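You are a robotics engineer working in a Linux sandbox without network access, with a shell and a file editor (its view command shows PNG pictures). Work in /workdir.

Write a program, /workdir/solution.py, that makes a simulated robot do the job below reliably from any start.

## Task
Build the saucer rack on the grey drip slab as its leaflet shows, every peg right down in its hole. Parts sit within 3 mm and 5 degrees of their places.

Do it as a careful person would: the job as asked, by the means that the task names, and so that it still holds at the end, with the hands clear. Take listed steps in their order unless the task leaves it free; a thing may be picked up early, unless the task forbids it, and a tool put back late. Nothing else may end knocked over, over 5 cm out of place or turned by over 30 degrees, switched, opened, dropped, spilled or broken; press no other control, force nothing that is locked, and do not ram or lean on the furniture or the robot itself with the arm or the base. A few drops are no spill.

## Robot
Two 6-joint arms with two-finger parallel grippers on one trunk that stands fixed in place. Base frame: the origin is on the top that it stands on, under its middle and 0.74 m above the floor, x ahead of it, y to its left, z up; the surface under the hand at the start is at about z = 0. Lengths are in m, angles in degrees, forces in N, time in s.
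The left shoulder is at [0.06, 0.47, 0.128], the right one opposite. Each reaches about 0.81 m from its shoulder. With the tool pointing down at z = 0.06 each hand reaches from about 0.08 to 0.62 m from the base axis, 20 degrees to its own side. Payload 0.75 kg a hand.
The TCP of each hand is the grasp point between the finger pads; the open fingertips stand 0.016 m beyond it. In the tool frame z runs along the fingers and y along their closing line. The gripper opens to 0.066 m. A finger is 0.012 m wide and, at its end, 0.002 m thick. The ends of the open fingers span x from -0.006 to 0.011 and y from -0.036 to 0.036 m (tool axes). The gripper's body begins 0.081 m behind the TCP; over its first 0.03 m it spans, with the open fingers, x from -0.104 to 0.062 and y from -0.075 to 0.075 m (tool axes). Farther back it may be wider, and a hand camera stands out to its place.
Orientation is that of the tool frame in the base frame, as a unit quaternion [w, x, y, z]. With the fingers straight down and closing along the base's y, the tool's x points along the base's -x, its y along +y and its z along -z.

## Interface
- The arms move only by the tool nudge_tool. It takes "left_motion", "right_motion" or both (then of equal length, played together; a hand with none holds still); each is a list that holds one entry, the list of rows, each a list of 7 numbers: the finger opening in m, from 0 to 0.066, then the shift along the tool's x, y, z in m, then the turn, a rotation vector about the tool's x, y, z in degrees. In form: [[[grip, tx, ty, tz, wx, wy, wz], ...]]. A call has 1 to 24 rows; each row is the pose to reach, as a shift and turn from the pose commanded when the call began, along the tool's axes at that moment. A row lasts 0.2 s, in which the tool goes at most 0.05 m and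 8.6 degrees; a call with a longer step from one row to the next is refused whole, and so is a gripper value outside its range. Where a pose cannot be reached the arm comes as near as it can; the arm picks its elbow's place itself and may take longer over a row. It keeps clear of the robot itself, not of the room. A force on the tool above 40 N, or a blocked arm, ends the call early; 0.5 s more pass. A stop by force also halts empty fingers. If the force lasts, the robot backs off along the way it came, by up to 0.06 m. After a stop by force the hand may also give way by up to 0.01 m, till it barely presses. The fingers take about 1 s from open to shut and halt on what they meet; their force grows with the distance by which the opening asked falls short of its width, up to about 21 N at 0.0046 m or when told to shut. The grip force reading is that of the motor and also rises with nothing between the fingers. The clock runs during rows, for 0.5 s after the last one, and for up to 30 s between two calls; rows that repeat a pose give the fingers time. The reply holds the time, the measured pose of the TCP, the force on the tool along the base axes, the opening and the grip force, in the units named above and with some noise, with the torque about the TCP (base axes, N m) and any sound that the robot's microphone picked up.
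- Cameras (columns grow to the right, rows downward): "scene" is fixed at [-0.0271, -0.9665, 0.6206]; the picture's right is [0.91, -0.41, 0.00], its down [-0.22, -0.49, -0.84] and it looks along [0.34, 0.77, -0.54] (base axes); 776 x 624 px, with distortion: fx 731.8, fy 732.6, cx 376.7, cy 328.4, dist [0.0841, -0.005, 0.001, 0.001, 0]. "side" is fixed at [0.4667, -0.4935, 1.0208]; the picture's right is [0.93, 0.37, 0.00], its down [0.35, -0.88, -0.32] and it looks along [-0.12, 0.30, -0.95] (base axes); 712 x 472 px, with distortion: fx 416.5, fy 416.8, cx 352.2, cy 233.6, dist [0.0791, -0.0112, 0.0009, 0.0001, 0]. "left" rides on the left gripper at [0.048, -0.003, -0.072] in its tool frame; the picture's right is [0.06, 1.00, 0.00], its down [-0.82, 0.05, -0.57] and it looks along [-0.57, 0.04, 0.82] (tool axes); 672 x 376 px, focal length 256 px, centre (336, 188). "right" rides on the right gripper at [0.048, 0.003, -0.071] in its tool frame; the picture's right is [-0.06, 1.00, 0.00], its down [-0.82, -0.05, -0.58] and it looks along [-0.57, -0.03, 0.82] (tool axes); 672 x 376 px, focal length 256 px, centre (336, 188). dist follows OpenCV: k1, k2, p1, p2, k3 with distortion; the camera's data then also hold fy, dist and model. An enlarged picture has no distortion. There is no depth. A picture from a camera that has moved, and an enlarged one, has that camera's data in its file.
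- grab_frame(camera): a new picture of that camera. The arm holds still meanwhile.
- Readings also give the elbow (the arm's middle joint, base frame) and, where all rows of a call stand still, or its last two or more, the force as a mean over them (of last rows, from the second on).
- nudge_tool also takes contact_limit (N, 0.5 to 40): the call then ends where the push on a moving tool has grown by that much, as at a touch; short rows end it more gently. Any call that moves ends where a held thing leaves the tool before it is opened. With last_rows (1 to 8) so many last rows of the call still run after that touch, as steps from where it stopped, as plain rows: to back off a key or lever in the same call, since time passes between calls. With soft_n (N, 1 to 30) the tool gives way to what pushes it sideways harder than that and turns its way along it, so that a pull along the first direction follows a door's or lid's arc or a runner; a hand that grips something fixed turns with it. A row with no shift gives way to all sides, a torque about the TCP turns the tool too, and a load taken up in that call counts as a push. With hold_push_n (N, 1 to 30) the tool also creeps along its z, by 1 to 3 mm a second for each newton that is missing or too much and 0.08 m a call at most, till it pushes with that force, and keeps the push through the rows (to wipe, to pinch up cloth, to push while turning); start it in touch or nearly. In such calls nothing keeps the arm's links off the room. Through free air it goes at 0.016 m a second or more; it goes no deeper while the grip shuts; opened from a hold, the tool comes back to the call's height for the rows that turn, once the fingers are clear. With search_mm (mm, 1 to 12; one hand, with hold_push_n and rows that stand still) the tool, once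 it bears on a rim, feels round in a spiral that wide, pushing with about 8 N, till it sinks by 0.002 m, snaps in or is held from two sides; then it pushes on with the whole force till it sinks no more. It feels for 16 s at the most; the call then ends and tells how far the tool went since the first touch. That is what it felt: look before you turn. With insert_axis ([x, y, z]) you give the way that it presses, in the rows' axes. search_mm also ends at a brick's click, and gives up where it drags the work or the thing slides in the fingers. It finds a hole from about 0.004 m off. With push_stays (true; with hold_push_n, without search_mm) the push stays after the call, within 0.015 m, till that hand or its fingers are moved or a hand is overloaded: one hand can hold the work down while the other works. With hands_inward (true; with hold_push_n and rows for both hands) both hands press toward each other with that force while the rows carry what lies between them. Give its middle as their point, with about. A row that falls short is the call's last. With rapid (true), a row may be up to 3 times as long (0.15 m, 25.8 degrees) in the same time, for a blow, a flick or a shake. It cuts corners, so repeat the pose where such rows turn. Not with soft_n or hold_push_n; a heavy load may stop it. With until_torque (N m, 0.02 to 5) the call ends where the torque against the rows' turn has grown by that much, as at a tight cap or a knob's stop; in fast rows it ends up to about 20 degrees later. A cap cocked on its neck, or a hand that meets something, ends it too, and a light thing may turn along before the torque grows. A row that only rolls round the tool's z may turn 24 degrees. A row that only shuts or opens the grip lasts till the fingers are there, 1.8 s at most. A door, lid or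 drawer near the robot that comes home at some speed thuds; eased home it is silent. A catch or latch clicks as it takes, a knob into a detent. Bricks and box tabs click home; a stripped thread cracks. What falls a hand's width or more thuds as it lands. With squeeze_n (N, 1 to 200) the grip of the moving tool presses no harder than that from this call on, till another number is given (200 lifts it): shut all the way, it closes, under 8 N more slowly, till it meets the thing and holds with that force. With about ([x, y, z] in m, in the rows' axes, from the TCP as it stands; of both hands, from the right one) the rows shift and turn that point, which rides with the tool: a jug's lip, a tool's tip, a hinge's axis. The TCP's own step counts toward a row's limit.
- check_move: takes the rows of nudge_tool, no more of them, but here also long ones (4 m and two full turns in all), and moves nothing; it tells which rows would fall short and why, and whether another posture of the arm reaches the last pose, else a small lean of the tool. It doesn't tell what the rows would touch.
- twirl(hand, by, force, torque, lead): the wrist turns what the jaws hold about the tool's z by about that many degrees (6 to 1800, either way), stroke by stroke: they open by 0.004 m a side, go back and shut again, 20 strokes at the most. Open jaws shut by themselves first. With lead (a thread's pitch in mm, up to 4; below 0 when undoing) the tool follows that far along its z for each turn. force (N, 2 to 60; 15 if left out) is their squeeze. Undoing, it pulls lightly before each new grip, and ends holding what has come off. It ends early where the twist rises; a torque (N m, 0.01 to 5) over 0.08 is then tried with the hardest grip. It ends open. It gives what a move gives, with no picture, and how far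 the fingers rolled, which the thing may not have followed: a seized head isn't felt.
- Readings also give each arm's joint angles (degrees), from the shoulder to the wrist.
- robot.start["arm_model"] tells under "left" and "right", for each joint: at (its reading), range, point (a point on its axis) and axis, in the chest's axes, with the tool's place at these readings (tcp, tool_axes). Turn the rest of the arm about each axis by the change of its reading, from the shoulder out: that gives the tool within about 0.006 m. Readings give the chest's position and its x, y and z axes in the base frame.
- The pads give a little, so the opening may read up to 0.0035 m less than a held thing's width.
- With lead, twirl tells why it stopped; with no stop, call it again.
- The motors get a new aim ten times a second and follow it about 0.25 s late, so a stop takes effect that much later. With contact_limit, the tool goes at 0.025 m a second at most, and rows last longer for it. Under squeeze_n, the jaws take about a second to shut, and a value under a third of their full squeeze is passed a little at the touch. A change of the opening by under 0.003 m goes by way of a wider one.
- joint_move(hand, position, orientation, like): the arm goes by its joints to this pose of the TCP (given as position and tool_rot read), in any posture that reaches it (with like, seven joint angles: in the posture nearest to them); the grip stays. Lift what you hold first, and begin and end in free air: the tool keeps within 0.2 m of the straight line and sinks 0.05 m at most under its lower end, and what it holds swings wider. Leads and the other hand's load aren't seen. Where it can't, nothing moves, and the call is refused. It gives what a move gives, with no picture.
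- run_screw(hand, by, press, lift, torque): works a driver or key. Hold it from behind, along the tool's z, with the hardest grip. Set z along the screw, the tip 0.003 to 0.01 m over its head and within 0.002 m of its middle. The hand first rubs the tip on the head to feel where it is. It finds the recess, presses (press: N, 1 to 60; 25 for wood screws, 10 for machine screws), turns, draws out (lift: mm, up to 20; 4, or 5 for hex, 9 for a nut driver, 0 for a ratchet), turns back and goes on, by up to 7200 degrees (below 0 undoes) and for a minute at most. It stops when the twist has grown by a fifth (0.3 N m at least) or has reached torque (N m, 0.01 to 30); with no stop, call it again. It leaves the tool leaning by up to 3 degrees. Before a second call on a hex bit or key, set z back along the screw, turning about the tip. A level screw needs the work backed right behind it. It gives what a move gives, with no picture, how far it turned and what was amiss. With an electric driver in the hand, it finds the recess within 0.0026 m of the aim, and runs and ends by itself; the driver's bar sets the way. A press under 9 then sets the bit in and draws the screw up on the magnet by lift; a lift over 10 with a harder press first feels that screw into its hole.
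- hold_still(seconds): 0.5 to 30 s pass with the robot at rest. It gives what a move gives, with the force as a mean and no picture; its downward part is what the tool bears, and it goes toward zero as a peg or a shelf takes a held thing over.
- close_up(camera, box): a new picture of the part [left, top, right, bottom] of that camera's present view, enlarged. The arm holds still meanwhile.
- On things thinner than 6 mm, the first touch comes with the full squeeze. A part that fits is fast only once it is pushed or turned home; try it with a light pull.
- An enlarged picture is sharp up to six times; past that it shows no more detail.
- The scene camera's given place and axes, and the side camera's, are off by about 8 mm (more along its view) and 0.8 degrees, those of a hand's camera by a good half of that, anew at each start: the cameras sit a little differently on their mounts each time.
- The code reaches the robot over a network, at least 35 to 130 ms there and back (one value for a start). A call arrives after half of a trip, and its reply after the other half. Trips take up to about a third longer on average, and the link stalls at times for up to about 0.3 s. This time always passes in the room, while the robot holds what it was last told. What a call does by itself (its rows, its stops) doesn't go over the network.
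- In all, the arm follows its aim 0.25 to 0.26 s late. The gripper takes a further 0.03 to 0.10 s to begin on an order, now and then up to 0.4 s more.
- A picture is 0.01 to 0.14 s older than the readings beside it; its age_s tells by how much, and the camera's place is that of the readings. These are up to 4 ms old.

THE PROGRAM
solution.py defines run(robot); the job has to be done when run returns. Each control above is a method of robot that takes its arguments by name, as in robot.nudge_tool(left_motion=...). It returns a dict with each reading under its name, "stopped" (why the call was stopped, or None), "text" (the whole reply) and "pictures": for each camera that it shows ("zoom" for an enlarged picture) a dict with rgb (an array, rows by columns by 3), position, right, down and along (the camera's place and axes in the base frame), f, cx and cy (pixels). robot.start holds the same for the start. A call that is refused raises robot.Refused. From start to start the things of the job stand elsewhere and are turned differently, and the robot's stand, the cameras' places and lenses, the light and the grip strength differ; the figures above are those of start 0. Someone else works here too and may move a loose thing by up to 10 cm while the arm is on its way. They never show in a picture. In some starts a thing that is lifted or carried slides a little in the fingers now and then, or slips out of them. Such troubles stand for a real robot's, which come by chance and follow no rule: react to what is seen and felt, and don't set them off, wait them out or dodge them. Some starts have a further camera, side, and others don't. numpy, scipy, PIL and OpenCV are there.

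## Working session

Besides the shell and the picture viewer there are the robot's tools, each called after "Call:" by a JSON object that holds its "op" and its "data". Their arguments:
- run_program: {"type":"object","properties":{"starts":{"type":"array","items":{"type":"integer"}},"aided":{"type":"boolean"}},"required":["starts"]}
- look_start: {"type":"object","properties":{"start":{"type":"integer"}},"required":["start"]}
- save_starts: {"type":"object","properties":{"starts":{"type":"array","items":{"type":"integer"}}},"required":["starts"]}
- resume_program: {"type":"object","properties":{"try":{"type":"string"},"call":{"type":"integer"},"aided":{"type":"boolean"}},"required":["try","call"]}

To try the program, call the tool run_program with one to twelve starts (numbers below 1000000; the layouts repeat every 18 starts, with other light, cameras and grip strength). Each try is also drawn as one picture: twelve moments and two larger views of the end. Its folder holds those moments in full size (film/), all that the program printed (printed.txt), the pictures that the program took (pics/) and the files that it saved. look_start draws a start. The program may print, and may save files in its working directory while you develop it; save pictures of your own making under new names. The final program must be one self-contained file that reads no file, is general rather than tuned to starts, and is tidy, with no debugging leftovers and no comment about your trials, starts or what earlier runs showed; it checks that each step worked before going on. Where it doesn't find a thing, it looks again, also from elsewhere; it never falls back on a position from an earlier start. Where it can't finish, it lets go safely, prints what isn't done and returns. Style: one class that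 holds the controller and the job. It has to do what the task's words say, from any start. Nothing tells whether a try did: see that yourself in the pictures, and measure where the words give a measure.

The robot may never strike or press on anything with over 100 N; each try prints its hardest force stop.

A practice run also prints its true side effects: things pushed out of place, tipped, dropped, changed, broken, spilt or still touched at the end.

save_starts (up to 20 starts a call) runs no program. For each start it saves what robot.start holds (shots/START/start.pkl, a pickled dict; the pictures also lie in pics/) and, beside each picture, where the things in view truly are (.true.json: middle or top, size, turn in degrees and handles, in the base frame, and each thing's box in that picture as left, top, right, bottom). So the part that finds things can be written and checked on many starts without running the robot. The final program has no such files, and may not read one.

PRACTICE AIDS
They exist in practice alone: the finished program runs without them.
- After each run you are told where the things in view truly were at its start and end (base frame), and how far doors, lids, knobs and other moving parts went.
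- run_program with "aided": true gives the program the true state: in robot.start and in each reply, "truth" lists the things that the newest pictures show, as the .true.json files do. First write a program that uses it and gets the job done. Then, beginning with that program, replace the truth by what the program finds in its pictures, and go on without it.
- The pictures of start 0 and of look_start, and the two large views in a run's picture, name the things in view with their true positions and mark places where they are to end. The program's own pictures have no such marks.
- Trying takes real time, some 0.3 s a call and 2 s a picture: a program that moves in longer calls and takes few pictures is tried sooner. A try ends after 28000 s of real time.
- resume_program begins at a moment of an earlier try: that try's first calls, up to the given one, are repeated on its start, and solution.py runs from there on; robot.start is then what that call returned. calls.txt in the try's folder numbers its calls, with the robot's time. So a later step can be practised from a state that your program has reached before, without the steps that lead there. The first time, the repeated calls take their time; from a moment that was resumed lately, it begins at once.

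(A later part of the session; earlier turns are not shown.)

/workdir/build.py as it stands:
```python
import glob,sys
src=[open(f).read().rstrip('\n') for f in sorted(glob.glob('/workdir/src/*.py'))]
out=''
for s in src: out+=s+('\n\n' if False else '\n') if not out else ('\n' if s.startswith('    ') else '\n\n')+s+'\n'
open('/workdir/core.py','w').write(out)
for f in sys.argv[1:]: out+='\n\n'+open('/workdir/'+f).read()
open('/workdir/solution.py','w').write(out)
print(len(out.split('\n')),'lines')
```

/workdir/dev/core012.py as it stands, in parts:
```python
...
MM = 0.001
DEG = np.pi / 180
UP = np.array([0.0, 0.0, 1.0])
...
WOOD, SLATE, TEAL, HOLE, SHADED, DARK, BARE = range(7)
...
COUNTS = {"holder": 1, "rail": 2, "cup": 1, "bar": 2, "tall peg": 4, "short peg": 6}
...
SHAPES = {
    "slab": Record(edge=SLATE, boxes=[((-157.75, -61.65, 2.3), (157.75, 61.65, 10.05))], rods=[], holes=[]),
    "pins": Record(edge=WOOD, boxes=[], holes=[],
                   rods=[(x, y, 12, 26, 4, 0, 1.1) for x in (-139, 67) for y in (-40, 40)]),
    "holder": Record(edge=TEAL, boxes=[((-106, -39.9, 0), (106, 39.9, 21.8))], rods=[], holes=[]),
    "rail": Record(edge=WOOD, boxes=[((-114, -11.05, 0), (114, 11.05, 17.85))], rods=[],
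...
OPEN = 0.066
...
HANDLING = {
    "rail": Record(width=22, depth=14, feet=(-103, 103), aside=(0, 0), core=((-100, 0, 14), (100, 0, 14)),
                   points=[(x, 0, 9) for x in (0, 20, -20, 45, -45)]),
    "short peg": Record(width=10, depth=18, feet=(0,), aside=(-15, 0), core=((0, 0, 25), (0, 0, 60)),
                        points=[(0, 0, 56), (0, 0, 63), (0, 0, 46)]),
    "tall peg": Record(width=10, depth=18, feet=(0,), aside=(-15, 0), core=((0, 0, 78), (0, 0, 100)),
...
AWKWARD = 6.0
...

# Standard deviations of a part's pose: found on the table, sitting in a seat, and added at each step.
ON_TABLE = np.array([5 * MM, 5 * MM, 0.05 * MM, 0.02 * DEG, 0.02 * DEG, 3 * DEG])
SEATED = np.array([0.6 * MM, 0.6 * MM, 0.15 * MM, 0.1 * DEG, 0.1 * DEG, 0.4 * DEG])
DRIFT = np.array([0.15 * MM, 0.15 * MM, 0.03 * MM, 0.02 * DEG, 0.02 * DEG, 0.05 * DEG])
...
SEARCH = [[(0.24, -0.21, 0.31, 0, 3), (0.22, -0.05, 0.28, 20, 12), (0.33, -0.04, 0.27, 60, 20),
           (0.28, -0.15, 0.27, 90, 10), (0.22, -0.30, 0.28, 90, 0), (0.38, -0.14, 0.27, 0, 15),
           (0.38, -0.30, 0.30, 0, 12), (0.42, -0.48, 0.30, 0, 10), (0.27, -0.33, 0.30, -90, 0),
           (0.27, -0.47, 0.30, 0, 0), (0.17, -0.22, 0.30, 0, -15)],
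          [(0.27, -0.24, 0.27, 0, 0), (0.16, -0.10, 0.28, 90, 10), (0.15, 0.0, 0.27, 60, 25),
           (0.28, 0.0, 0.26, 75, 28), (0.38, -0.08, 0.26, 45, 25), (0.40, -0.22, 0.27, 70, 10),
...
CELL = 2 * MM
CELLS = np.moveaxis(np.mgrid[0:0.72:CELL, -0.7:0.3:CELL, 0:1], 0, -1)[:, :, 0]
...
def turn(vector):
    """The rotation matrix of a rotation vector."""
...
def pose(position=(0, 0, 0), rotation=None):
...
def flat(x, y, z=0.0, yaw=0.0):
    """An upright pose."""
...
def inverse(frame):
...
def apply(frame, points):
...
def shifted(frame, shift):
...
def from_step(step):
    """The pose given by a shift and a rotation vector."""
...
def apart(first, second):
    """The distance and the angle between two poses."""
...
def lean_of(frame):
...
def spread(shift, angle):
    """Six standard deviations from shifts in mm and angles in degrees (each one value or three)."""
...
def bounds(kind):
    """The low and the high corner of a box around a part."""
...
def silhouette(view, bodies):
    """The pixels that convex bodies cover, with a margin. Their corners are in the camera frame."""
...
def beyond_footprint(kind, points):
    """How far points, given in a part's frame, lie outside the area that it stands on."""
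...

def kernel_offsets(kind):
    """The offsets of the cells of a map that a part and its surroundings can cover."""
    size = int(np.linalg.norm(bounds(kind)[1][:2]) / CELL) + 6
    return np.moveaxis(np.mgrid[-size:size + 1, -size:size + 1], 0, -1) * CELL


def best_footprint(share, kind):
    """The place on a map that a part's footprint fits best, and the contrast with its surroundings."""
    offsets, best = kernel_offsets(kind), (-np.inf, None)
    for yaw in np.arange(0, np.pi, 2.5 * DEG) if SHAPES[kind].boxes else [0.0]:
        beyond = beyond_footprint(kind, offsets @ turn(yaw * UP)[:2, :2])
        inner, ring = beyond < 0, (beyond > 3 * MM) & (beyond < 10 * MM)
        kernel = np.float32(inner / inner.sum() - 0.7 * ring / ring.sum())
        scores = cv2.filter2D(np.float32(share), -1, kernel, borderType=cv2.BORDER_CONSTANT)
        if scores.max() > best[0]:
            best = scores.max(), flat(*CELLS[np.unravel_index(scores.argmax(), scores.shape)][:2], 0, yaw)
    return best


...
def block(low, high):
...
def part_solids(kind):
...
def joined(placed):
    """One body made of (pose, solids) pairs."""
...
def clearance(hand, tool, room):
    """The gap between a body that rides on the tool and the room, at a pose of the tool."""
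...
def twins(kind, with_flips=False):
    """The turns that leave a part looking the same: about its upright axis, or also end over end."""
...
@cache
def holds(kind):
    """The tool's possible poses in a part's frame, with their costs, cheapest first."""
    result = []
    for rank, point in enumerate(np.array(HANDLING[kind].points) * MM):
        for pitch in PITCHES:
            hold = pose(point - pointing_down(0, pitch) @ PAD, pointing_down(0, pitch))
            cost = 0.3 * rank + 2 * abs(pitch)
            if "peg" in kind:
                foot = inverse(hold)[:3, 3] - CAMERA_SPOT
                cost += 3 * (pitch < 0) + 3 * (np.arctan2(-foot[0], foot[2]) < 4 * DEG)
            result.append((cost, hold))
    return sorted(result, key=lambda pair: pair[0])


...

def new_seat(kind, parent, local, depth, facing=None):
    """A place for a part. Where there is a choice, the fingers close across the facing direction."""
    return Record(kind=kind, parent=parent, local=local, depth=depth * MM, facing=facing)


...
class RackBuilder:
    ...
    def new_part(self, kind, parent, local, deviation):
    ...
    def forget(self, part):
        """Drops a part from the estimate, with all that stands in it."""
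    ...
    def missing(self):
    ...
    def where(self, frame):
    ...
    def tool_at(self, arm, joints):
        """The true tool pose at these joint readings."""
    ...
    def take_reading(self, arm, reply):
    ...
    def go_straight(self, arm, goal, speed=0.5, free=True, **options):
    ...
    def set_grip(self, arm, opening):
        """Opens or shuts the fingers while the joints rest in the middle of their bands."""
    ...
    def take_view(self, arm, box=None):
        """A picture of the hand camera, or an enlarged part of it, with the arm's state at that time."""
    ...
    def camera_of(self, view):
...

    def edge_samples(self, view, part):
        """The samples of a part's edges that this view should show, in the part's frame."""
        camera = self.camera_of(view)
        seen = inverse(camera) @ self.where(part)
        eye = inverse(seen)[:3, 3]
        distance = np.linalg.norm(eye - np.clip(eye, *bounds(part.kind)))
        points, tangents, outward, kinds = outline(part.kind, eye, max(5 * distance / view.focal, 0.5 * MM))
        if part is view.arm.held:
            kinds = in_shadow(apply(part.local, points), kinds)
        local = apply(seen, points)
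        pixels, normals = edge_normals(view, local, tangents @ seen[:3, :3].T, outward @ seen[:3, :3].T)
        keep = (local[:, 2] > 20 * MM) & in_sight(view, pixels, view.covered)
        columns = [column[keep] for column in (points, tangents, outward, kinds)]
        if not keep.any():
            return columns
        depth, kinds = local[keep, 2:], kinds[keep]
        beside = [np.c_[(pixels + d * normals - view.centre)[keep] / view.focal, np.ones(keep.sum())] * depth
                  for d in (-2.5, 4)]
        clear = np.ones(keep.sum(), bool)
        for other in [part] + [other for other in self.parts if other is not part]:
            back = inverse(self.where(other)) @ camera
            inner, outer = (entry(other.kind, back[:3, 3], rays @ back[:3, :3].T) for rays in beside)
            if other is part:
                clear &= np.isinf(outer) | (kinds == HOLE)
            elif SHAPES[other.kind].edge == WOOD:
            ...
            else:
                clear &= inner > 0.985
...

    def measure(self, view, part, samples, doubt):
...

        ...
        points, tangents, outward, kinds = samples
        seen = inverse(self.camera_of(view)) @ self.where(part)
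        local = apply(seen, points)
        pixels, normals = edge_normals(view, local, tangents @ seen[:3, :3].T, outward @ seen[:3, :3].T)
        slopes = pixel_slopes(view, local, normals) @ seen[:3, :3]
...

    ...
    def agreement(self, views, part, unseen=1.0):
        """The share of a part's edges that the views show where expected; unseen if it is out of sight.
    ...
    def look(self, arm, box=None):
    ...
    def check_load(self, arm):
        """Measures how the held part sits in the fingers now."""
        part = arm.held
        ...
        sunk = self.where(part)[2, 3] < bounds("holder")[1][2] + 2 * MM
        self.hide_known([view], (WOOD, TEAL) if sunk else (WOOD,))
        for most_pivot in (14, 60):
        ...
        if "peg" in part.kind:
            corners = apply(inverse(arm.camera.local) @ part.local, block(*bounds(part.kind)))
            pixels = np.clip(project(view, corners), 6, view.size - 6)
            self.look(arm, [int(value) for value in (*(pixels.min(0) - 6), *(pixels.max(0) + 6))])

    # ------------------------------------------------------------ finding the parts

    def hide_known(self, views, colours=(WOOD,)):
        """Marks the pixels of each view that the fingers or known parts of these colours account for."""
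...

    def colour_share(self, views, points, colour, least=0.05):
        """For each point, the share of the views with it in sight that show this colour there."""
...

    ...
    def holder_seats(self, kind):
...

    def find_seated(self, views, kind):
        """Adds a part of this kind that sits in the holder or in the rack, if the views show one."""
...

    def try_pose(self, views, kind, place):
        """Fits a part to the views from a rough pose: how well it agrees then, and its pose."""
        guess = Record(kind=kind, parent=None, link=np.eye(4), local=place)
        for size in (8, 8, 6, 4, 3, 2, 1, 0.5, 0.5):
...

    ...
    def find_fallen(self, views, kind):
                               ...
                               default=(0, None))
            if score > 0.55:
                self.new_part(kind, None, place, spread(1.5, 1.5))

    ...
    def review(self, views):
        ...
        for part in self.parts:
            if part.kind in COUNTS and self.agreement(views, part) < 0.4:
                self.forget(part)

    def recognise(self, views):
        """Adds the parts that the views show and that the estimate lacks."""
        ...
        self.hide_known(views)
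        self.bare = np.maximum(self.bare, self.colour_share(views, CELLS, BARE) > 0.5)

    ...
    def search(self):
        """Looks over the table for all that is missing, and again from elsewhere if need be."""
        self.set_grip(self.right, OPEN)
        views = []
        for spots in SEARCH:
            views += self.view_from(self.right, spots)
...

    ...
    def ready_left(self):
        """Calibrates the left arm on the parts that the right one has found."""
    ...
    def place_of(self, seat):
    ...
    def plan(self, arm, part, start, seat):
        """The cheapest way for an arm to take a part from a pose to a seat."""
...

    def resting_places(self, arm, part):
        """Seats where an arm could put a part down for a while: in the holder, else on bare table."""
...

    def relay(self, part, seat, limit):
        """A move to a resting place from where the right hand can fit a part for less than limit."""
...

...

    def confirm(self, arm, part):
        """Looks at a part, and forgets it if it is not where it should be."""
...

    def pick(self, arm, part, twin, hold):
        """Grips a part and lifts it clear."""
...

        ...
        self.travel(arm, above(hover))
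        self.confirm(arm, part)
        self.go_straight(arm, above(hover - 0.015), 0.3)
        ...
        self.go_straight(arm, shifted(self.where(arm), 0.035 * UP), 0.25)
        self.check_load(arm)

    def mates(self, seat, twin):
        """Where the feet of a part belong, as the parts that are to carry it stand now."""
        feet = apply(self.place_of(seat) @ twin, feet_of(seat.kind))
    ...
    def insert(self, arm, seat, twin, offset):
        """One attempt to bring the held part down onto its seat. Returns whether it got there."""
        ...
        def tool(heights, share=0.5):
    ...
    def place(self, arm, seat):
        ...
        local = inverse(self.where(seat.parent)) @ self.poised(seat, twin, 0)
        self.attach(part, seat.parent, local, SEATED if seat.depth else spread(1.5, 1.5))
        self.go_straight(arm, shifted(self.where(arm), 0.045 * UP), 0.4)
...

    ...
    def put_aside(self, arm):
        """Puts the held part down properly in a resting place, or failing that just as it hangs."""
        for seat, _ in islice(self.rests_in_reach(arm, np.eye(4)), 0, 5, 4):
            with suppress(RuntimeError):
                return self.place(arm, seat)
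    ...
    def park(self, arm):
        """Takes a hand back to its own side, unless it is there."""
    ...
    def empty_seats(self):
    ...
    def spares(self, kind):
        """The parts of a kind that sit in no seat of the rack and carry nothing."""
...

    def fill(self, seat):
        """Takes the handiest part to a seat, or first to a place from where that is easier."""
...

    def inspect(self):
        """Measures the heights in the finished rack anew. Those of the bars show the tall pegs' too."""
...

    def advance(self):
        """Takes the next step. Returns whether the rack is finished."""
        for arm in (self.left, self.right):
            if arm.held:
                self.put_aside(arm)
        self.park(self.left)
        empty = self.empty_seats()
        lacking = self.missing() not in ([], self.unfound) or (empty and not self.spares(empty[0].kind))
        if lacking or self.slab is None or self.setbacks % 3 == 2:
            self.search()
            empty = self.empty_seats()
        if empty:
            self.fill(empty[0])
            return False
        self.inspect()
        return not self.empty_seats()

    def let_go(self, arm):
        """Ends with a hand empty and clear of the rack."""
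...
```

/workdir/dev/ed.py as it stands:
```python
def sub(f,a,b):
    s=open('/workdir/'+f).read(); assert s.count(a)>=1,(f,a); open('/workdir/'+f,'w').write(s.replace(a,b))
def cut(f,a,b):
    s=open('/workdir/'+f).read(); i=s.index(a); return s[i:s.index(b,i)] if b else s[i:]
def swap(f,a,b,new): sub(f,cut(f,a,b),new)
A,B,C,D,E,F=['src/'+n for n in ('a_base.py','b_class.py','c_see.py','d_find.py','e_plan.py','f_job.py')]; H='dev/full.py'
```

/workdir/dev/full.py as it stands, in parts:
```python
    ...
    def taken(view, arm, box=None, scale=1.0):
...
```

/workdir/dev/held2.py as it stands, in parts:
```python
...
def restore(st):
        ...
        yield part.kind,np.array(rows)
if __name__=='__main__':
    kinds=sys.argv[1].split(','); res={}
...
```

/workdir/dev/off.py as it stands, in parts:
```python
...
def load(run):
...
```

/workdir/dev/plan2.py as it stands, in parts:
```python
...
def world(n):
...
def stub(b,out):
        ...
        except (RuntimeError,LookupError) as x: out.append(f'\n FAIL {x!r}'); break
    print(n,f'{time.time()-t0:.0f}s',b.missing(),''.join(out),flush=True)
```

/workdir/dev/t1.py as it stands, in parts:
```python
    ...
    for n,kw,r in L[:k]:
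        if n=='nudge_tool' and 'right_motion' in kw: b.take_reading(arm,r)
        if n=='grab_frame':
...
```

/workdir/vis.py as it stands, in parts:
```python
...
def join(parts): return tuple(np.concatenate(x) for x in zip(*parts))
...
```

```bash
cd /workdir && for r in 68 70 71 79 83; do echo == $r; grep -E "try |NEW .* in None" runs/012_start$r/trace.txt | awk '{ if ($0 ~ /NEW/) print; else if ($(NF-6)+0>0.5 || $(NF-7)+0>0.5) print }' | grep -v " c2[0-9] " | cut -c1-120 | uniq | head -14; done; cat dev/off.py
```

```text
== 68
 360.8 c230     try short peg 1.00 [274.7 56.3 21.9 0.4 0.3 -98.9]
 360.8 c230     try short peg 1.00 [274.5 55.7 91.9 -136.5 -116.9 -0.6]
 360.8 c230    NEW short peg#23 in None [274.7 56.3 21.9 0.4 0.3 -98.9]
 521.6 c326     try tall peg 0.83 [334.8 -28.5 0.0 -0.2 -0.2 -127.0]
 521.6 c326     try tall peg 0.71 [334.5 -28.4 110.2 161.0 80.3 0.3]
 521.6 c326    NEW tall peg#24 in None [334.8 -28.5 0.0 -0.2 -0.2 -127.0]
 866.3 c559    NEW bar#25 in None [278.0 -328.0 0.0 0.0 0.0 5.0]
 866.3 c559     try bar 0.89 [272.9 -325.6 20.3 -2.3 -0.1 6.3]
 866.3 c559    NEW bar#26 in None [272.9 -325.6 20.3 -2.3 -0.1 6.3]
== 70
 131.2 c64     NEW rail#23 in None [364.0 -216.0 0.0 0.0 0.0 87.5]
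== 71
 143.2 c76     NEW rail#23 in None [432.0 -226.0 0.0 0.0 0.0 82.5]
 408.1 c253     try short peg 0.96 [251.4 -147.4 12.7 0.2 0.3 -118.2]
 408.1 c253     try short peg 0.96 [251.4 -147.7 82.7 -154.2 -92.4 -0.2]
 408.1 c253    NEW short peg#24 in None [251.4 -147.4 12.7 0.2 0.3 -118.2]
 592.1 c373     try tall peg 0.85 [246.8 -375.6 18.9 -62.4 73.6 62.2]
 592.1 c373     try tall peg 0.96 [265.1 -265.4 17.5 61.6 -72.5 63.0]
 592.1 c373    NEW tall peg#25 in None [265.1 -265.4 17.5 61.6 -72.5 63.0]
== 79
 158.3 c88     NEW rail#23 in None [462.0 -72.0 0.0 0.0 0.0 115.0]
 475.1 c310     try short peg 0.97 [289.2 -136.1 17.9 40.2 86.0 -52.7]
 475.1 c310     try short peg 0.97 [325.1 -196.2 17.5 -51.7 -76.3 -39.2]
 475.1 c310     try short peg 0.66 [589.4 -189.2 44.4 70.1 59.4 -79.0]
 475.1 c310     try short peg 0.66 [578.6 -257.8 53.3 -81.4 -70.3 -72.2]
 475.1 c310    NEW short peg#24 in None [325.1 -196.2 17.5 -51.7 -76.3 -39.2]
== 83
 160.0 c84     NEW rail#23 in None [464.0 -198.0 0.0 0.0 0.0 90.0]
 432.7 c265     try short peg 0.56 [307.8 -82.0 8.5 46.5 38.1 -94.8]
 432.7 c265     try short peg 0.56 [296.1 -137.1 54.9 -110.0 -87.3 -50.0]
 432.7 c265    NEW short peg#24 in None [307.8 -82.0 8.5 46.5 38.1 -94.8]
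import sys; sys.path.insert(0,'/workdir')
import pickle, numpy as np, cv2, time, json, glob
from core import *
np.set_printoptions(precision=2,suppress=True,linewidth=220)
def load(run):
    L=pickle.load(open(f'/workdir/runs/{run}/log.pkl','rb'))
    for n,kw,r in L['log']:
        for p in r.get('pictures',{}).values(): p['rgb']=cv2.imdecode(p['rgb'],1)
    return L
class Feed:
    """hands out recorded pictures"""
    def __init__(s,L): s.start=L['start']; s.pics=[r for n,kw,r in L['log'] if n in('grab_frame','close_up')]; s.k=0
    def grab_frame(s,**kw): s.k+=1; return s.pics[s.k-1]
    close_up=grab_frame
def truth(n):
    d={}
    for f in glob.glob(f'/workdir/shots/{n%18}/pics/*.true.json'):
        for t in json.load(open(f))['things']: d[t['name'],tuple(t['centre'])]=t
    return list(d.values())
def overlay(b,view,rgb,scale=2):
    im=cv2.resize(rgb[...,::-1],None,fx=scale,fy=scale,interpolation=cv2.INTER_CUBIC)
    im=np.clip(im*(200/np.percentile(im,90)),0,255).astype(np.uint8)
    for p in b.parts:
        s=b.edge_samples(view,p)
        if not len(s[0]): continue
        px=project(view,apply(inverse(b.camera_of(view))@b.where(p),s[0]))
        m=b.measure(view,p,s,np.zeros((6,6)))[2]
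        for q,ok in zip(px,m): cv2.circle(im,tuple(int(round(v)) for v in (q+0.5)*scale-0.5),1,(0,255,0) if ok else (0,0,255),-1)
    return im
class Snaps:
    def __init__(s,run):
        s.L=load(run); s.snaps=pickle.load(open(f'/workdir/runs/{run}/snaps.pkl','rb'))
    def get(s,n):
        """the builder before look n (from 1), its arm and the reply"""
        k,st=s.snaps[n-1]; b=RackBuilder.__new__(RackBuilder); vars(b).update(pickle.loads(st))
        name,kw,r=s.L['log'][k]
        b.robot=Record(grab_frame=lambda **kw:r,close_up=lambda **kw:r)
        arm=getattr(b,kw['camera'])
        return b,arm,kw.get('box'),list(r['pictures'].values())[0]
```

```bash
cd /workdir/dev
cat > e1.py <<'E'
from ed import *
# seen()
sub(C,'''    def edge_samples(self, view, part):
        """The samples of a part's edges that this view should show, in the part's frame."""
        camera = self.camera_of(view)
        seen = inverse(camera) @ self.where(part)
''','''    def seen(self, view, part):
        """A part's pose in the frame of a view's camera."""
        if part is view.arm.held:
            return inverse(view.arm.camera.local) @ part.local
        return inverse(self.camera_of(view)) @ self.where(part)

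    def edge_samples(self, view, part):
        """The samples of a part's edges that this view should show, in the part's frame."""
        camera, seen = self.camera_of(view), self.seen(view, part)
''')
sub(C,'''            back = inverse(self.where(other)) @ camera
''','''            back = inverse(self.seen(view, other)) if other is view.arm.held else inverse(self.where(other)) @ camera
''')
sub(C,'''        seen = inverse(self.camera_of(view)) @ self.where(part)
        local = apply(seen, points)
''','''        seen = self.seen(view, part)
        local = apply(seen, points)
''')
E
python3 - <<'E'
import time,sys
sys.path.insert(0,'/workdir/dev')
from off import *
import plan2
b=plan2.world(0)
t=time.time()
for k in range(1000): b.tool_at(b.right,b.right.joints)
print((time.time()-t),'ms per tool_at')
t=time.time()
for k in range(1000): b.where(b.parts[-1])
print((time.time()-t),'ms per where')
E
```

```text
0.07558441162109375 ms per tool_at
0.003431558609008789 ms per where
```

```bash
cd /workdir/dev && cat > e1.py <<'E'
from ed import *
# seen()
sub(C,'''    def edge_samples(self, view, part):
        """The samples of a part's edges that this view should show, in the part's frame."""
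        camera = self.camera_of(view)
        seen = inverse(camera) @ self.where(part)
''','''    def seen(self, view, part):
        """A part's pose in the frame of a view's camera."""
        if part is view.arm.held:
            return inverse(view.arm.camera.local) @ part.local
        return inverse(self.camera_of(view)) @ self.where(part)

    def edge_samples(self, view, part):
        """The samples of a part's edges that this view should show, in the part's frame."""
        seen = self.seen(view, part)
''')
sub(C,"back = inverse(self.where(other)) @ camera","back = inverse(self.seen(view, other))")
sub(C,'''        seen = inverse(self.camera_of(view)) @ self.where(part)
        local = apply(seen, points)
''','''        seen = self.seen(view, part)
        local = apply(seen, points)
''')
sub(C,'''"""Measures how the held part sits in the fingers now."""''','''"""Measures how the held part sits in the fingers now, and returns the view."""''')
sub(C,"self.hide_known([view], (WOOD, TEAL) if sunk else (WOOD,))","self.hide_known([view], (WOOD, TEAL) if sunk else (WOOD,), but=part)")
sub(C,"corners = apply(inverse(arm.camera.local) @ part.local, block(*bounds(part.kind)))","corners = apply(self.seen(view, part), block(*bounds(part.kind)))")
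sub(C,"*(pixels.max(0) + 6))])\n","*(pixels.max(0) + 6))])\n        return view\n")
swap(D,"    def hide_known","    def colour_share",'''    def hide_known(self, views, colours=(WOOD,), but=None):
        """Marks the pixels of each view that the fingers or known parts of these colours account for."""
        for view in views:
            bodies = [apply(self.seen(view, part), piece.points) for part in self.parts
                      if SHAPES[part.kind].edge in colours and part is not but
                      for piece in part_solids(part.kind)]
            ahead = [body for body in bodies if body[:, 2].min() > 0.02]
            view.hidden = view.covered | silhouette(view, ahead)

''')
swap(D,"    def find_seated","    def try_pose",'''    def fit_in_seat(self, views, seat):
        """How well the views show a part in a seat, its pose, and whether it leans there."""
        places = self.place_of(seat) @ (leans()[:1] if seat.parent is self.slab else leans())
        core = np.linspace(*HANDLING[seat.kind].core, 12) * MM
        shares = self.colour_share(views, np.array([apply(place, core) for place in places]), WOOD, 1).mean(1)
        upright = (shares[0] > 0.6) * shares[0] * self.agreement(views, loose(seat.kind, places[0]), 0)
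        if upright < 0.6 < shares[1:].max(initial=0):
            score, place = self.try_pose(views, seat.kind, places[1 + shares[1:].argmax()])
            if score - 0.2 > upright and apart(place, places[0])[0] < 5 * MM:
                return score - 0.2, place, True
        return upright, places[0], False

    def find_seated(self, views, kind):
        """Adds a part of this kind that sits in the holder or in the rack, if the views show one."""
        fits = [(*self.fit_in_seat(views, seat), seat) for seat in self.holder_seats(kind) + self.seats
                if seat.kind == kind and not self.taken(seat)]
        score, place, leaning, seat = max(fits, key=itemgetter(0), default=(0, None, None, None))
        if score > 0.3:
            self.new_part(kind, seat.parent, inverse(self.where(seat.parent)) @ place,
                          ASTRAY if leaning else SEATED)

''')
sub(D,"guess = Record(kind=kind, parent=None, link=np.eye(4), local=place)","guess = loose(kind, place)")
sub(D,'''            if score > 0.55:
                self.new_part(kind, None, place, spread(1.5, 1.5))''','''            if score > 0.7:
                place = max((place @ twin for twin in twins(kind, with_flips=True)), key=itemgetter((2, 2)))
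                self.new_part(kind, None, place, ASTRAY)''')
sub(D,"if part.kind in COUNTS and self.agreement(views, part) < 0.4:","if part.kind in COUNTS and part is not views[0].arm.held and self.agreement(views, part) < 0.4:")
sub(D,'''        self.set_grip(self.right, OPEN)
        views = []
        for spots in SEARCH:''','''        self.park(self.left)
        if not self.right.held:
            self.set_grip(self.right, OPEN)
        views = []
        for spots in SEARCH:''')
sub(D,'''        self.bare = np.maximum(self.bare, self.colour_share(views, CELLS, BARE) > 0.5)''','''        self.bare = np.maximum(self.bare, self.colour_share(views, CELLS, BARE) > 0.5)''')
sub(A,'''# Standard deviations of a part's pose: found on the table, sitting in a seat, and added at each step.
''','''# Standard deviations of a part's pose: found flat on the table, found in any pose, sitting in a seat,
# and added at each step.
''')
sub(A,"SEATED = np.array","ASTRAY = np.array([1.5 * MM] * 3 + [1.5 * DEG] * 3)\nSEATED = np.array")
sub(A,'''@cache
def holds(kind):''','''@cache
def leans():
    """How a peg can stand in a wide hole: upright, or leaning on the rim in any direction."""
    pivot = pose(8 * MM * UP)
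    turns = [turn(yaw * UP) @ (lean, 0, 0) for lean in (7 * DEG, 13 * DEG) for yaw in np.arange(0, 360, 20) * DEG]
    return np.array([pivot @ pose(rotation=turn(vector)) @ inverse(pivot) for vector in [0 * UP, *turns]])


@cache
def holds(kind):''')
sub(A,'''def new_seat(''','''def loose(kind, place):
    """A part that is no member of the estimate, to try a pose with."""
    return Record(kind=kind, parent=None, link=np.eye(4), local=place)


def new_seat(''')
sub(A,"points=[(x, 0, 9) for x in (0, 20, -20, 45, -45)]),","points=[(x, 0, z) for z in (9, 18.5) for x in (0, 20, -20, 45, -45)]),")
# job
swap(F,"    def confirm","    def pick",'''    def confirm(self, view, *parts):
        """Forgets the first of these parts that is not where it should be in a view."""
        for part in parts:
            if part and part.kind in COUNTS and self.agreement([view], part) < 0.35:
                self.forget(part)
                raise RuntimeError(f"the {part.kind} is not where it should be")

''')
sub(F,"self.confirm(arm, part)","self.confirm(self.look(arm), part.parent, part)")
sub(F,'''        self.check_load(arm)
        self.go_straight(arm, tool(16), 0.3)
        self.check_load(arm)
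''','''        self.confirm(self.check_load(arm), seat.parent)
        self.go_straight(arm, tool(16), 0.3)
        self.confirm(self.check_load(arm), seat.parent)
''')
sub(F,"SEATED if seat.depth else spread(1.5, 1.5))","SEATED if seat.depth else ASTRAY)")
sub(F,'''        """Puts the held part down properly in a resting place, or failing that just as it hangs."""
''','''        """Puts the held part down properly in a resting place, or failing that just as it hangs."""
        self.park(self.left if arm is self.right else self.right)
''')
swap(F,"    def fill","    def inspect",'''    def best_move(self, parts, seat):
        """The move of the handiest part to a seat, or first to a place from where that is easier."""
        moves = [self.plan(self.right, part, self.where(part), seat) for part in parts]
        move = min(moves, key=lambda move: move.cost, default=Record(cost=np.inf))
        if move.cost > AWKWARD:
            move = next(filter(None, (self.relay(part, seat, move.cost - 1) for part in parts)), move)
        return move if move.cost < np.inf else None

    def fill(self, seat):
        """Moves a part towards a seat. One that has fallen onto the slab goes first."""
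        parts, on_slab = self.spares(seat.kind), inverse(self.where(self.slab))
        fallen = [part for part in parts
                  if beyond_footprint("slab", apply(on_slab @ self.where(part), np.mean(bounds(part.kind), 0))) < 0]
        move = self.best_move(fallen, seat) or self.best_move(parts, seat)
        if move is None:
            raise RuntimeError(f"no {seat.kind} is within reach")
        self.park(self.left if move.arm is self.right else self.right)
        if move.arm is self.left:
            self.ready_left()
        self.tried.append(move.hold)
        self.pick(move.arm, move.part, move.twin, move.hold)
        self.place(move.arm, move.seat)
        self.setbacks, self.tried = 0, []

''')
swap(F,"    def advance","    def let_go",'''    def advance(self):
        """Takes the next step. Returns whether the rack is finished."""
        empty = self.empty_seats()
        lacking = self.missing() not in ([], self.unfound) or (empty and not self.spares(empty[0].kind))
        if lacking or self.slab is None or self.setbacks % 3 == 2:
            self.search()
        for arm in (self.left, self.right):
            if arm.held:
                self.put_aside(arm)
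                return False
        empty = self.empty_seats()
        if empty:
            self.fill(empty[0])
            return False
        self.inspect()
        return not self.empty_seats()

''')
sub(F,'''        self.set_grip(self.right, OPEN)
        x, y, _ = self.where(self.slab)''','''        self.park(self.left)
        self.set_grip(self.right, OPEN)
        x, y, _ = self.where(self.slab)''')
E
python3 e1.py && cd .. && python3 build.py dev/rec.py dev/full.py; ls -la runs/012_*/snaps.pkl; cat /tmp/r67.txt
```

```text
1933 lines
-rw-r--r-- 1 agent agent 47759457 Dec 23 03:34 runs/012_start67/snaps.pkl
-rw-r--r-- 1 agent agent 14797867 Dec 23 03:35 runs/012_start70/snaps.pkl
Setback: the short peg has left the fingers.
The short peg has not gone in; trying again.
The short peg has not gone in; trying again.
The short peg has not gone in; trying again.
The short peg has not gone in; trying again.
The short peg has not gone in; trying again.
The short peg has not gone in; trying again.
The short peg has not gone in; trying again.
Setback: the short peg does not go into its place.
Setback: the short peg is not where it should be.
Setback: the short peg cannot be made out in the fingers.
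Setback: no short peg is within reach.
Setback: no short peg is within reach.
Setback: no short peg is within reach.
Setback: no short peg is within reach.
Setback: no short peg is within reach.
Setback: no short peg is within reach.
Setback: no short peg is within reach.
Setback: no short peg is within reach.
Setback: no short peg is within reach.
Not in place: short peg, tall peg, tall peg, tall peg, tall peg, bar, bar, cup.
012_start67 651 651 28
```

```bash
cd /workdir/dev && cat > e1.py <<'E'
from ed import *
swap(A,"def kernel_offsets","def best_footprint",'''def kernel_offsets(reach):
    """The offsets of the cells of a map that a thing of this reach and its surroundings can cover."""
    size = int(reach / CELL) + 6
    return np.moveaxis(np.mgrid[-size:size + 1, -size:size + 1], 0, -1) * CELL


''')
sub(A,"offsets, best = kernel_offsets(kind), (-np.inf, None)","offsets, best = kernel_offsets(np.linalg.norm(bounds(kind)[1][:2])), (-np.inf, None)")
swap(E,"    def resting_places","    def relay",'''    def table_spots(self, arm, part, stance):
        """Some poses of a part in a stance on bare table, those between the hands first."""
        half, spots = np.abs(apply(stance, block(*bounds(part.kind))))[:, :2].max(0), []
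        for yaw in np.arange(0, 180 if stance[2, 2] > 0.9 else 360, 45) * DEG:
            offsets = kernel_offsets(np.linalg.norm(half)) @ turn(yaw * UP)[:2, :2]
            near = (np.abs(offsets) - half).max(-1) < 0.012
            bare = cv2.filter2D(self.bare, -1, near / near.sum(), borderType=cv2.BORDER_CONSTANT) > 0.9
            spots += [flat(x, y, 0, yaw) @ stance for x, y, _ in CELLS[::15, ::15][bare[::15, ::15]]
                      if 0.1 < x < 0.5 and y > -0.48]
        middle, room = (arm.shoulder + self.right.shoulder) / 2 + (0.25, 0.05, 0), self.room(part)
        spots.sort(key=lambda spot: np.linalg.norm((spot[:3, 3] - middle)[:2]))
        body = joined([(np.eye(4), part_solids(part.kind))])
        free = (spot for spot in spots if clearance(body, shifted(spot, 8 * MM * UP), room) > 10 * MM)
        return islice(free, 0, 60, 3)

    def resting_places(self, arm, part):
        """Seats where an arm could put a part down for a while: in the holder, else on bare table.

        A round part that lies may also be laid down again.
        """
        radius, _, length = bounds(part.kind)[1]
        stances = [np.eye(4)]
        if SHAPES[part.kind].rods and abs(self.where(part)[2, 2]) < 0.7:
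            stances.append(from_step([-length / 2, 0, radius, 0, 90 * DEG, 0]))
        seats = [seat for seat in self.holder_seats(part.kind) if not self.taken(seat)]
        seats += [new_seat(part.kind, None, spot, 0) for stance in stances
                  for spot in self.table_spots(arm, part, stance)]
        return [seat for seat in seats if all(np.linalg.norm((self.place_of(seat) - tool)[:2, 3]) > 0.03
                                              for tool in self.avoided)]

''')
swap(F,"        empty = self.empty_seats()\n        lacking","        empty = self.empty_seats()\n        if empty:",'''        empty, laden = self.empty_seats(), [arm for arm in (self.left, self.right) if arm.held]
        lacking = self.missing() not in ([], self.unfound) or (empty and not self.spares(empty[0].kind))
        if lacking or self.slab is None or (self.setbacks % 3 == 2 and not laden):
            self.search()
        if laden:
            self.put_aside(laden[0])
            return False
''')
E
python3 e1.py && cd .. && python3 build.py dev/rec.py dev/full.py; cat dev/det2.py; cat dev/insp1.py
```

```text
1945 lines
"""recognise() on a recorded survey"""
from off import *
run=sys.argv[1]; n=int(run.split('start')[1]); L=load(run)
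b=RackBuilder(Record(start=L['start'],Refused=KeyError)); a=b.right; views=[]; pics=[]; t=time.time()
for name,kw,r in L['log']:
    if name=='nudge_tool': b.take_reading(a,r)
    elif name=='grab_frame' and kw['camera']=='right':
        b.robot.grab_frame=lambda **k:r
        if a.camera is None: b.calibrate_camera(a); continue
        views.append(b.take_view(a)); pics.append(r['pictures']['right']['rgb'])
        if len(views)==11: break
b.recognise(views); print('time',time.time()-t,'missing',b.missing(),'cards',len(b.cards))
tr=truth(n)
for p in b.parts:
    W=b.where(p); t=min(tr,key=lambda t:np.linalg.norm(W[:2,3]-t['centre'][:2])); print(p.kind,W[:3,3]*1e3,round(heading(W)/DEG,1),round(b.agreement(views,p),2),'|',t['name'],(W[:2,3]-t['centre'][:2])*1e3,t['yaw'])
ims=[overlay(b,v,p,1) for v,p in zip(views,pics)]
ims.append(cv2.cvtColor(cv2.resize(np.uint8(b.bare[::-1,::-1]*255),(672,376)),cv2.COLOR_GRAY2BGR))
cv2.imwrite('/tmp/m.png',np.vstack([np.hstack(ims[3*k:3*k+3]) for k in range(4)]))
from held2 import *
for run in sys.argv[1:]:
    L=pickle.load(open(f'/workdir/runs/{run}/log.pkl','rb'))['log']
    tag,k,st=[s for s in pickle.load(open(f'/workdir/runs/{run}/snaps.pkl','rb')) if s[0]=='inspect'][0]
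    b=restore(st); views=[]
    while len(views)<3:
        n,kw,r=L[k]; k+=1
        if n=='nudge_tool': b.take_reading(b.right,r)
        if n=='grab_frame':
            r['pictures']['right']['rgb']=cv2.imdecode(r['pictures']['right']['rgb'],1)
            b.robot=Record(grab_frame=lambda **kw:r,Refused=KeyboardInterrupt); views.append(b.take_view(b.right))
    b.set_grip=lambda *a:0; b.view_from=lambda *a:views; b.inspect()
    print(run,[s.kind for s in b.empty_seats()],b.missing())
    for s in b.seats:
        p=min(b.known(s.kind),key=lambda p:apart(b.where(p),b.place_of(s))[0]); o=inverse(b.place_of(s))@b.where(p)
        print('  ',s.kind,o[:3,3]/MM,round(lean_of(o)/DEG,1),round(b.agreement(views,p,-1),2),end=';')
    print()
```

```bash
cd /workdir/dev && cat > srch1.py <<'E'
"""re-runs the recorded searches of a run (after the first) with the present code"""
from held2 import *
def searches(run):
    L=pickle.load(open(f'/workdir/runs/{run}/log.pkl','rb'))['log']
    S=pickle.load(open(f'/workdir/runs/{run}/snaps.pkl','rb'))
    for i,(tag,k,st) in enumerate(S):
        if tag!='search' or i==0: continue
        end=S[i+1][1] if i+1<len(S) else len(L)
        b=restore(st); views=[]; T={}
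        for n,kw,r in L[k:end]:
            if n=='nudge_tool': b.take_reading(b.right if 'right_motion' in kw else b.left,r)
            if n=='grab_frame' and kw['camera']=='right':
                r=dict(r); p=r['pictures']['right']; r['pictures']={'right':{**p,'rgb':cv2.imdecode(p['rgb'],1)}}
                b.robot=Record(grab_frame=lambda **kw:r,Refused=KeyboardInterrupt); views.append(b.take_view(b.right)); views[-1].rgb=r['pictures']['right']['rgb']
                tr=r['truth']; tr=tr['things'] if isinstance(tr,dict) else tr
                for t in tr: T[t['name'],tuple(np.round(t['centre'],2))]=t
        yield k,b,views,list(T.values())
def report(b,views,T,old,y0):
    G=flat(0.281,y0,0,-90*DEG)@inverse(b.where(b.slab))
    for p in b.parts:
        if any(p is o for o in old): continue
        est=G@b.where(p); c=apply(est,np.mean(bounds(p.kind),0)); t=min(T,key=lambda t:np.linalg.norm(t['centre']-c))
        print('   new',p.kind,getattr(p.parent,'kind',None),(c*1e3).round(),f'lean {lean_of(est)/DEG:.0f} agree {b.agreement(views,p):.2f} | {t["name"]} err',((c-t['centre'])*1e3).round(1),'tilt',t['tilt'])
if __name__=='__main__':
    run=sys.argv[1]; y0=-0.25 if int(run.split('start')[1])%18 in (2,5,16) else -0.3 if int(run.split('start')[1])%18==17 else -0.2
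    for j,(k,b,views,T) in enumerate(searches(run)):
        if len(sys.argv)>2 and str(j) not in sys.argv[2:]: continue
        old=list(b.parts); t0=time.time(); print(run,j,'call',k,len(views),'views; missing',b.missing())
        for n in (11,len(views)):
            b.recognise(views[:n]); print('  after',n,b.missing(),f'{time.time()-t0:.0f}s'); report(b,views[:n],T,old,y0)
            if not b.missing() or n==len(views): break
E
export OMP_NUM_THREADS=1; python3 srch1.py 012_start67 0 1; ls ../runs/012*/snaps.pkl
```

```text
012_start67 0 call 123 11 views; missing ['short peg']
  after 11 [] 12s
   new short peg None [365. -60.  12.] lean 79 agree 0.97 | short peg err [-0.   0.1  0.6] tilt 79
012_start67 1 call 392 22 views; missing ['holder', 'tall peg', 'tall peg', 'tall peg', 'tall peg', 'short peg']
  after 11 [] 21s
   new holder None [397.  17.  11.] lean 0 agree 0.96 | tall peg err [ 35.1 -14.3 -50.1] tilt 15
   new tall peg holder [476.  -2.  61.] lean 14 agree 0.89 | tall peg err [ 0.  -0.7  0.3] tilt 14
   new tall peg holder [344.   4.  61.] lean 14 agree 0.80 | tall peg err [ 0.4 -0.2  0.1] tilt 14
   new tall peg holder [434.  44.  61.] lean 14 agree 0.84 | tall peg err [-0.1 -1.   0.3] tilt 14
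   new tall peg holder [362.  30.  61.] lean 16 agree 0.68 | tall peg err [-0.2 -0.5  0.3] tilt 15
   new short peg None [476.  65.  37.] lean 8 agree 0.87 | short peg err [1.9 1.7 1.8] tilt 0
../runs/012_start67/snaps.pkl
../runs/012_start70/snaps.pkl
../runs/012_start71/snaps.pkl
```

```bash
cd /workdir/dev && python3 - <<'E'
from ed import *
sub(A,"ASTRAY = np.array([1.5 * MM] * 3 + [1.5 * DEG] * 3)","ASTRAY = np.array([2 * MM] * 3 + [3 * DEG] * 3)")
E
cd .. && python3 build.py dev/rec.py dev/full.py && cd dev && cat > plan3.py <<'E'
"""plans the rest of the job from the state after a recorded search"""
from srch1 import *
import plan2
run=sys.argv[1]
for j,(k,b,views,T) in enumerate(searches(run)):
    if j!=int(sys.argv[2]): continue
    b.recognise(views[:11])
    if b.missing(): b.recognise(views)
    print('missing',b.missing()); t0=time.time(); out=[]; plan2.stub(b,out)
    for k in range(int(sys.argv[3]) if len(sys.argv)>3 else 20):
        e=b.empty_seats()
        if not e: break
        try: b.fill(e[0])
        except RuntimeError as x: out.append(f'\n FAIL {x!r}'); break
    print(run,f'{time.time()-t0:.0f}s',''.join(out),flush=True); break
E
export OMP_NUM_THREADS=1; python3 plan3.py 012_start70 0 3; python3 plan3.py 012_start67 0 8; python3 plan3.py 012_start67 1; ls ../runs/012*/snaps.pkl
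```

```text
1945 lines
missing []
012_start70 1s r0.7/p0/[0,9] r4.1/p0/[0,18] s0.2/p0/[0,56] 
missing []
012_start67 21s s0.8/p10/[0,56] s0.9/p18/[0,56] s2.1/p25/[0,63] LEFT:s0.7/p10/[0,56] ->rest[0.31 0.1 ] s0.9/p18/[0,56] s14.4/p90/[0,46] ->rest[ 0.32 -0.4 ] s2.9/p55/[0,46] t0.5/p10/[0,78] 
missing []
012_start67 18s s11.6/p90/[0,46] ->rest[ 0.37 -0.42] s2.9/p55/[0,46] LEFT:s1.1/p18/[0,56] ->rest[0.31 0.04] s0.3/p0/[0,56] t1.1/p10/[0,92] t0.7/p10/[0,78] t2.1/p25/[0,78] t2.2/p25/[0,78] b0.2/p0/[0,8] b0.3/p0/[0,8] c0.1/p0/[0,62] 
../runs/012_start67/snaps.pkl
../runs/012_start70/snaps.pkl
../runs/012_start71/snaps.pkl
../runs/012_start79/snaps.pkl
```

```bash
cd /workdir/dev; export OMP_NUM_THREADS=1; sleep 100; ls ../runs/012*/snaps.pkl; python3 srch1.py 012_start71 0 1 2; python3 plan3.py 012_start71 2 4;  python3 plan3.py 012_start79 1 4
```

```text
../runs/012_start67/snaps.pkl
../runs/012_start70/snaps.pkl
../runs/012_start71/snaps.pkl
../runs/012_start79/snaps.pkl
012_start71 0 call 53 11 views; missing ['rail']
  after 11 [] 6s
   new rail None [ 440. -238.    9.] lean 0 agree 0.93 | peg rail err [ 0.3 -0.2 -0.2] tilt 0
012_start71 1 call 230 11 views; missing ['short peg']
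  after 11 [] 10s
   new short peg None [ 262. -155.   47.] lean 0 agree 0.96 | short peg err [0.4 0.4 0.4] tilt 0
012_start71 2 call 350 11 views; missing ['tall peg']
  after 11 [] 11s
   new tall peg None [ 265. -328.   18.] lean 89 agree 0.96 | tall peg err [-0.2  0.3  1.3] tilt 90
missing []
012_start71 3s t0.2/p0/[0,78] t0.3/p0/[0,78] 
 FAIL RuntimeError('no tall peg is within reach')
missing []
012_start79 2s 
 FAIL RuntimeError('no short peg is within reach')
```

```bash
cd /workdir/dev; export OMP_NUM_THREADS=1; ls ../runs/012*/snaps.pkl; python3 srch1.py 012_start83 1 2 3
```

```text
../runs/012_start67/snaps.pkl
../runs/012_start70/snaps.pkl
../runs/012_start71/snaps.pkl
../runs/012_start79/snaps.pkl
../runs/012_start83/snaps.pkl
012_start83 1 call 242 11 views; missing ['short peg']
  after 11 ['short peg'] 8s
012_start83 2 call 303 11 views; missing []
  after 11 [] 4s
012_start83 3 call 332 11 views; missing []
  after 11 [] 3s
```

```bash
cd /workdir && python3 build.py dev/rec.py dev/full.py && cp core.py dev/core013.py && cd dev && OMP_NUM_THREADS=1 python3 plan2.py 0 15 13
```

```text
1945 lines
0 4s [] r0.7/p0/[0,9] r0.7/p0/[0,9] s0.2/p0/[0,56] s0.2/p0/[0,56] s0.2/p0/[0,56] s0.5/p10/[0,56] s0.7/p10/[0,56] s3.2/p32/[0,63] t0.2/p0/[0,78] t0.1/p0/[0,78] t0.8/p18/[0,78] t0.8/p18/[0,78] b0.2/p0/[0,8] b0.3/p0/[0,8] c0.1/p0/[0,62] 
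15 5s [] r0.7/p0/[0,9] LEFT:r1.4/p32/[0,9] ->rest[ 0.45 -0.07] r0.6/p0/[0,9] s0.2/p0/[0,56] s0.3/p0/[0,56] s0.3/p0/[0,56] s0.5/p0/[0,63] s0.6/p0/[0,56] s1.2/p18/[0,63] t0.1/p0/[0,78] t0.1/p0/[0,78] t0.5/p0/[0,78] t0.5/p10/[0,78] b0.2/p0/[0,8] b0.4/p0/[0,8] c0.1/p0/[0,62] 
13 6s [] r0.7/p0/[0,9] r0.7/p0/[0,9] s0.6/p10/[0,56] s0.8/p18/[0,56] s0.9/p18/[0,56] s1.0/p18/[0,56] s2.1/p32/[0,63] LEFT:s0.7/p10/[0,56] ->rest[0.3 0.1] s0.9/p18/[0,56] t0.5/p10/[0,78] t1.1/p25/[0,78] t1.1/p25/[0,78] t2.0/p32/[0,60] b0.2/p0/[0,8] b0.3/p0/[0,8] c0.1/p0/[0,62] 
```

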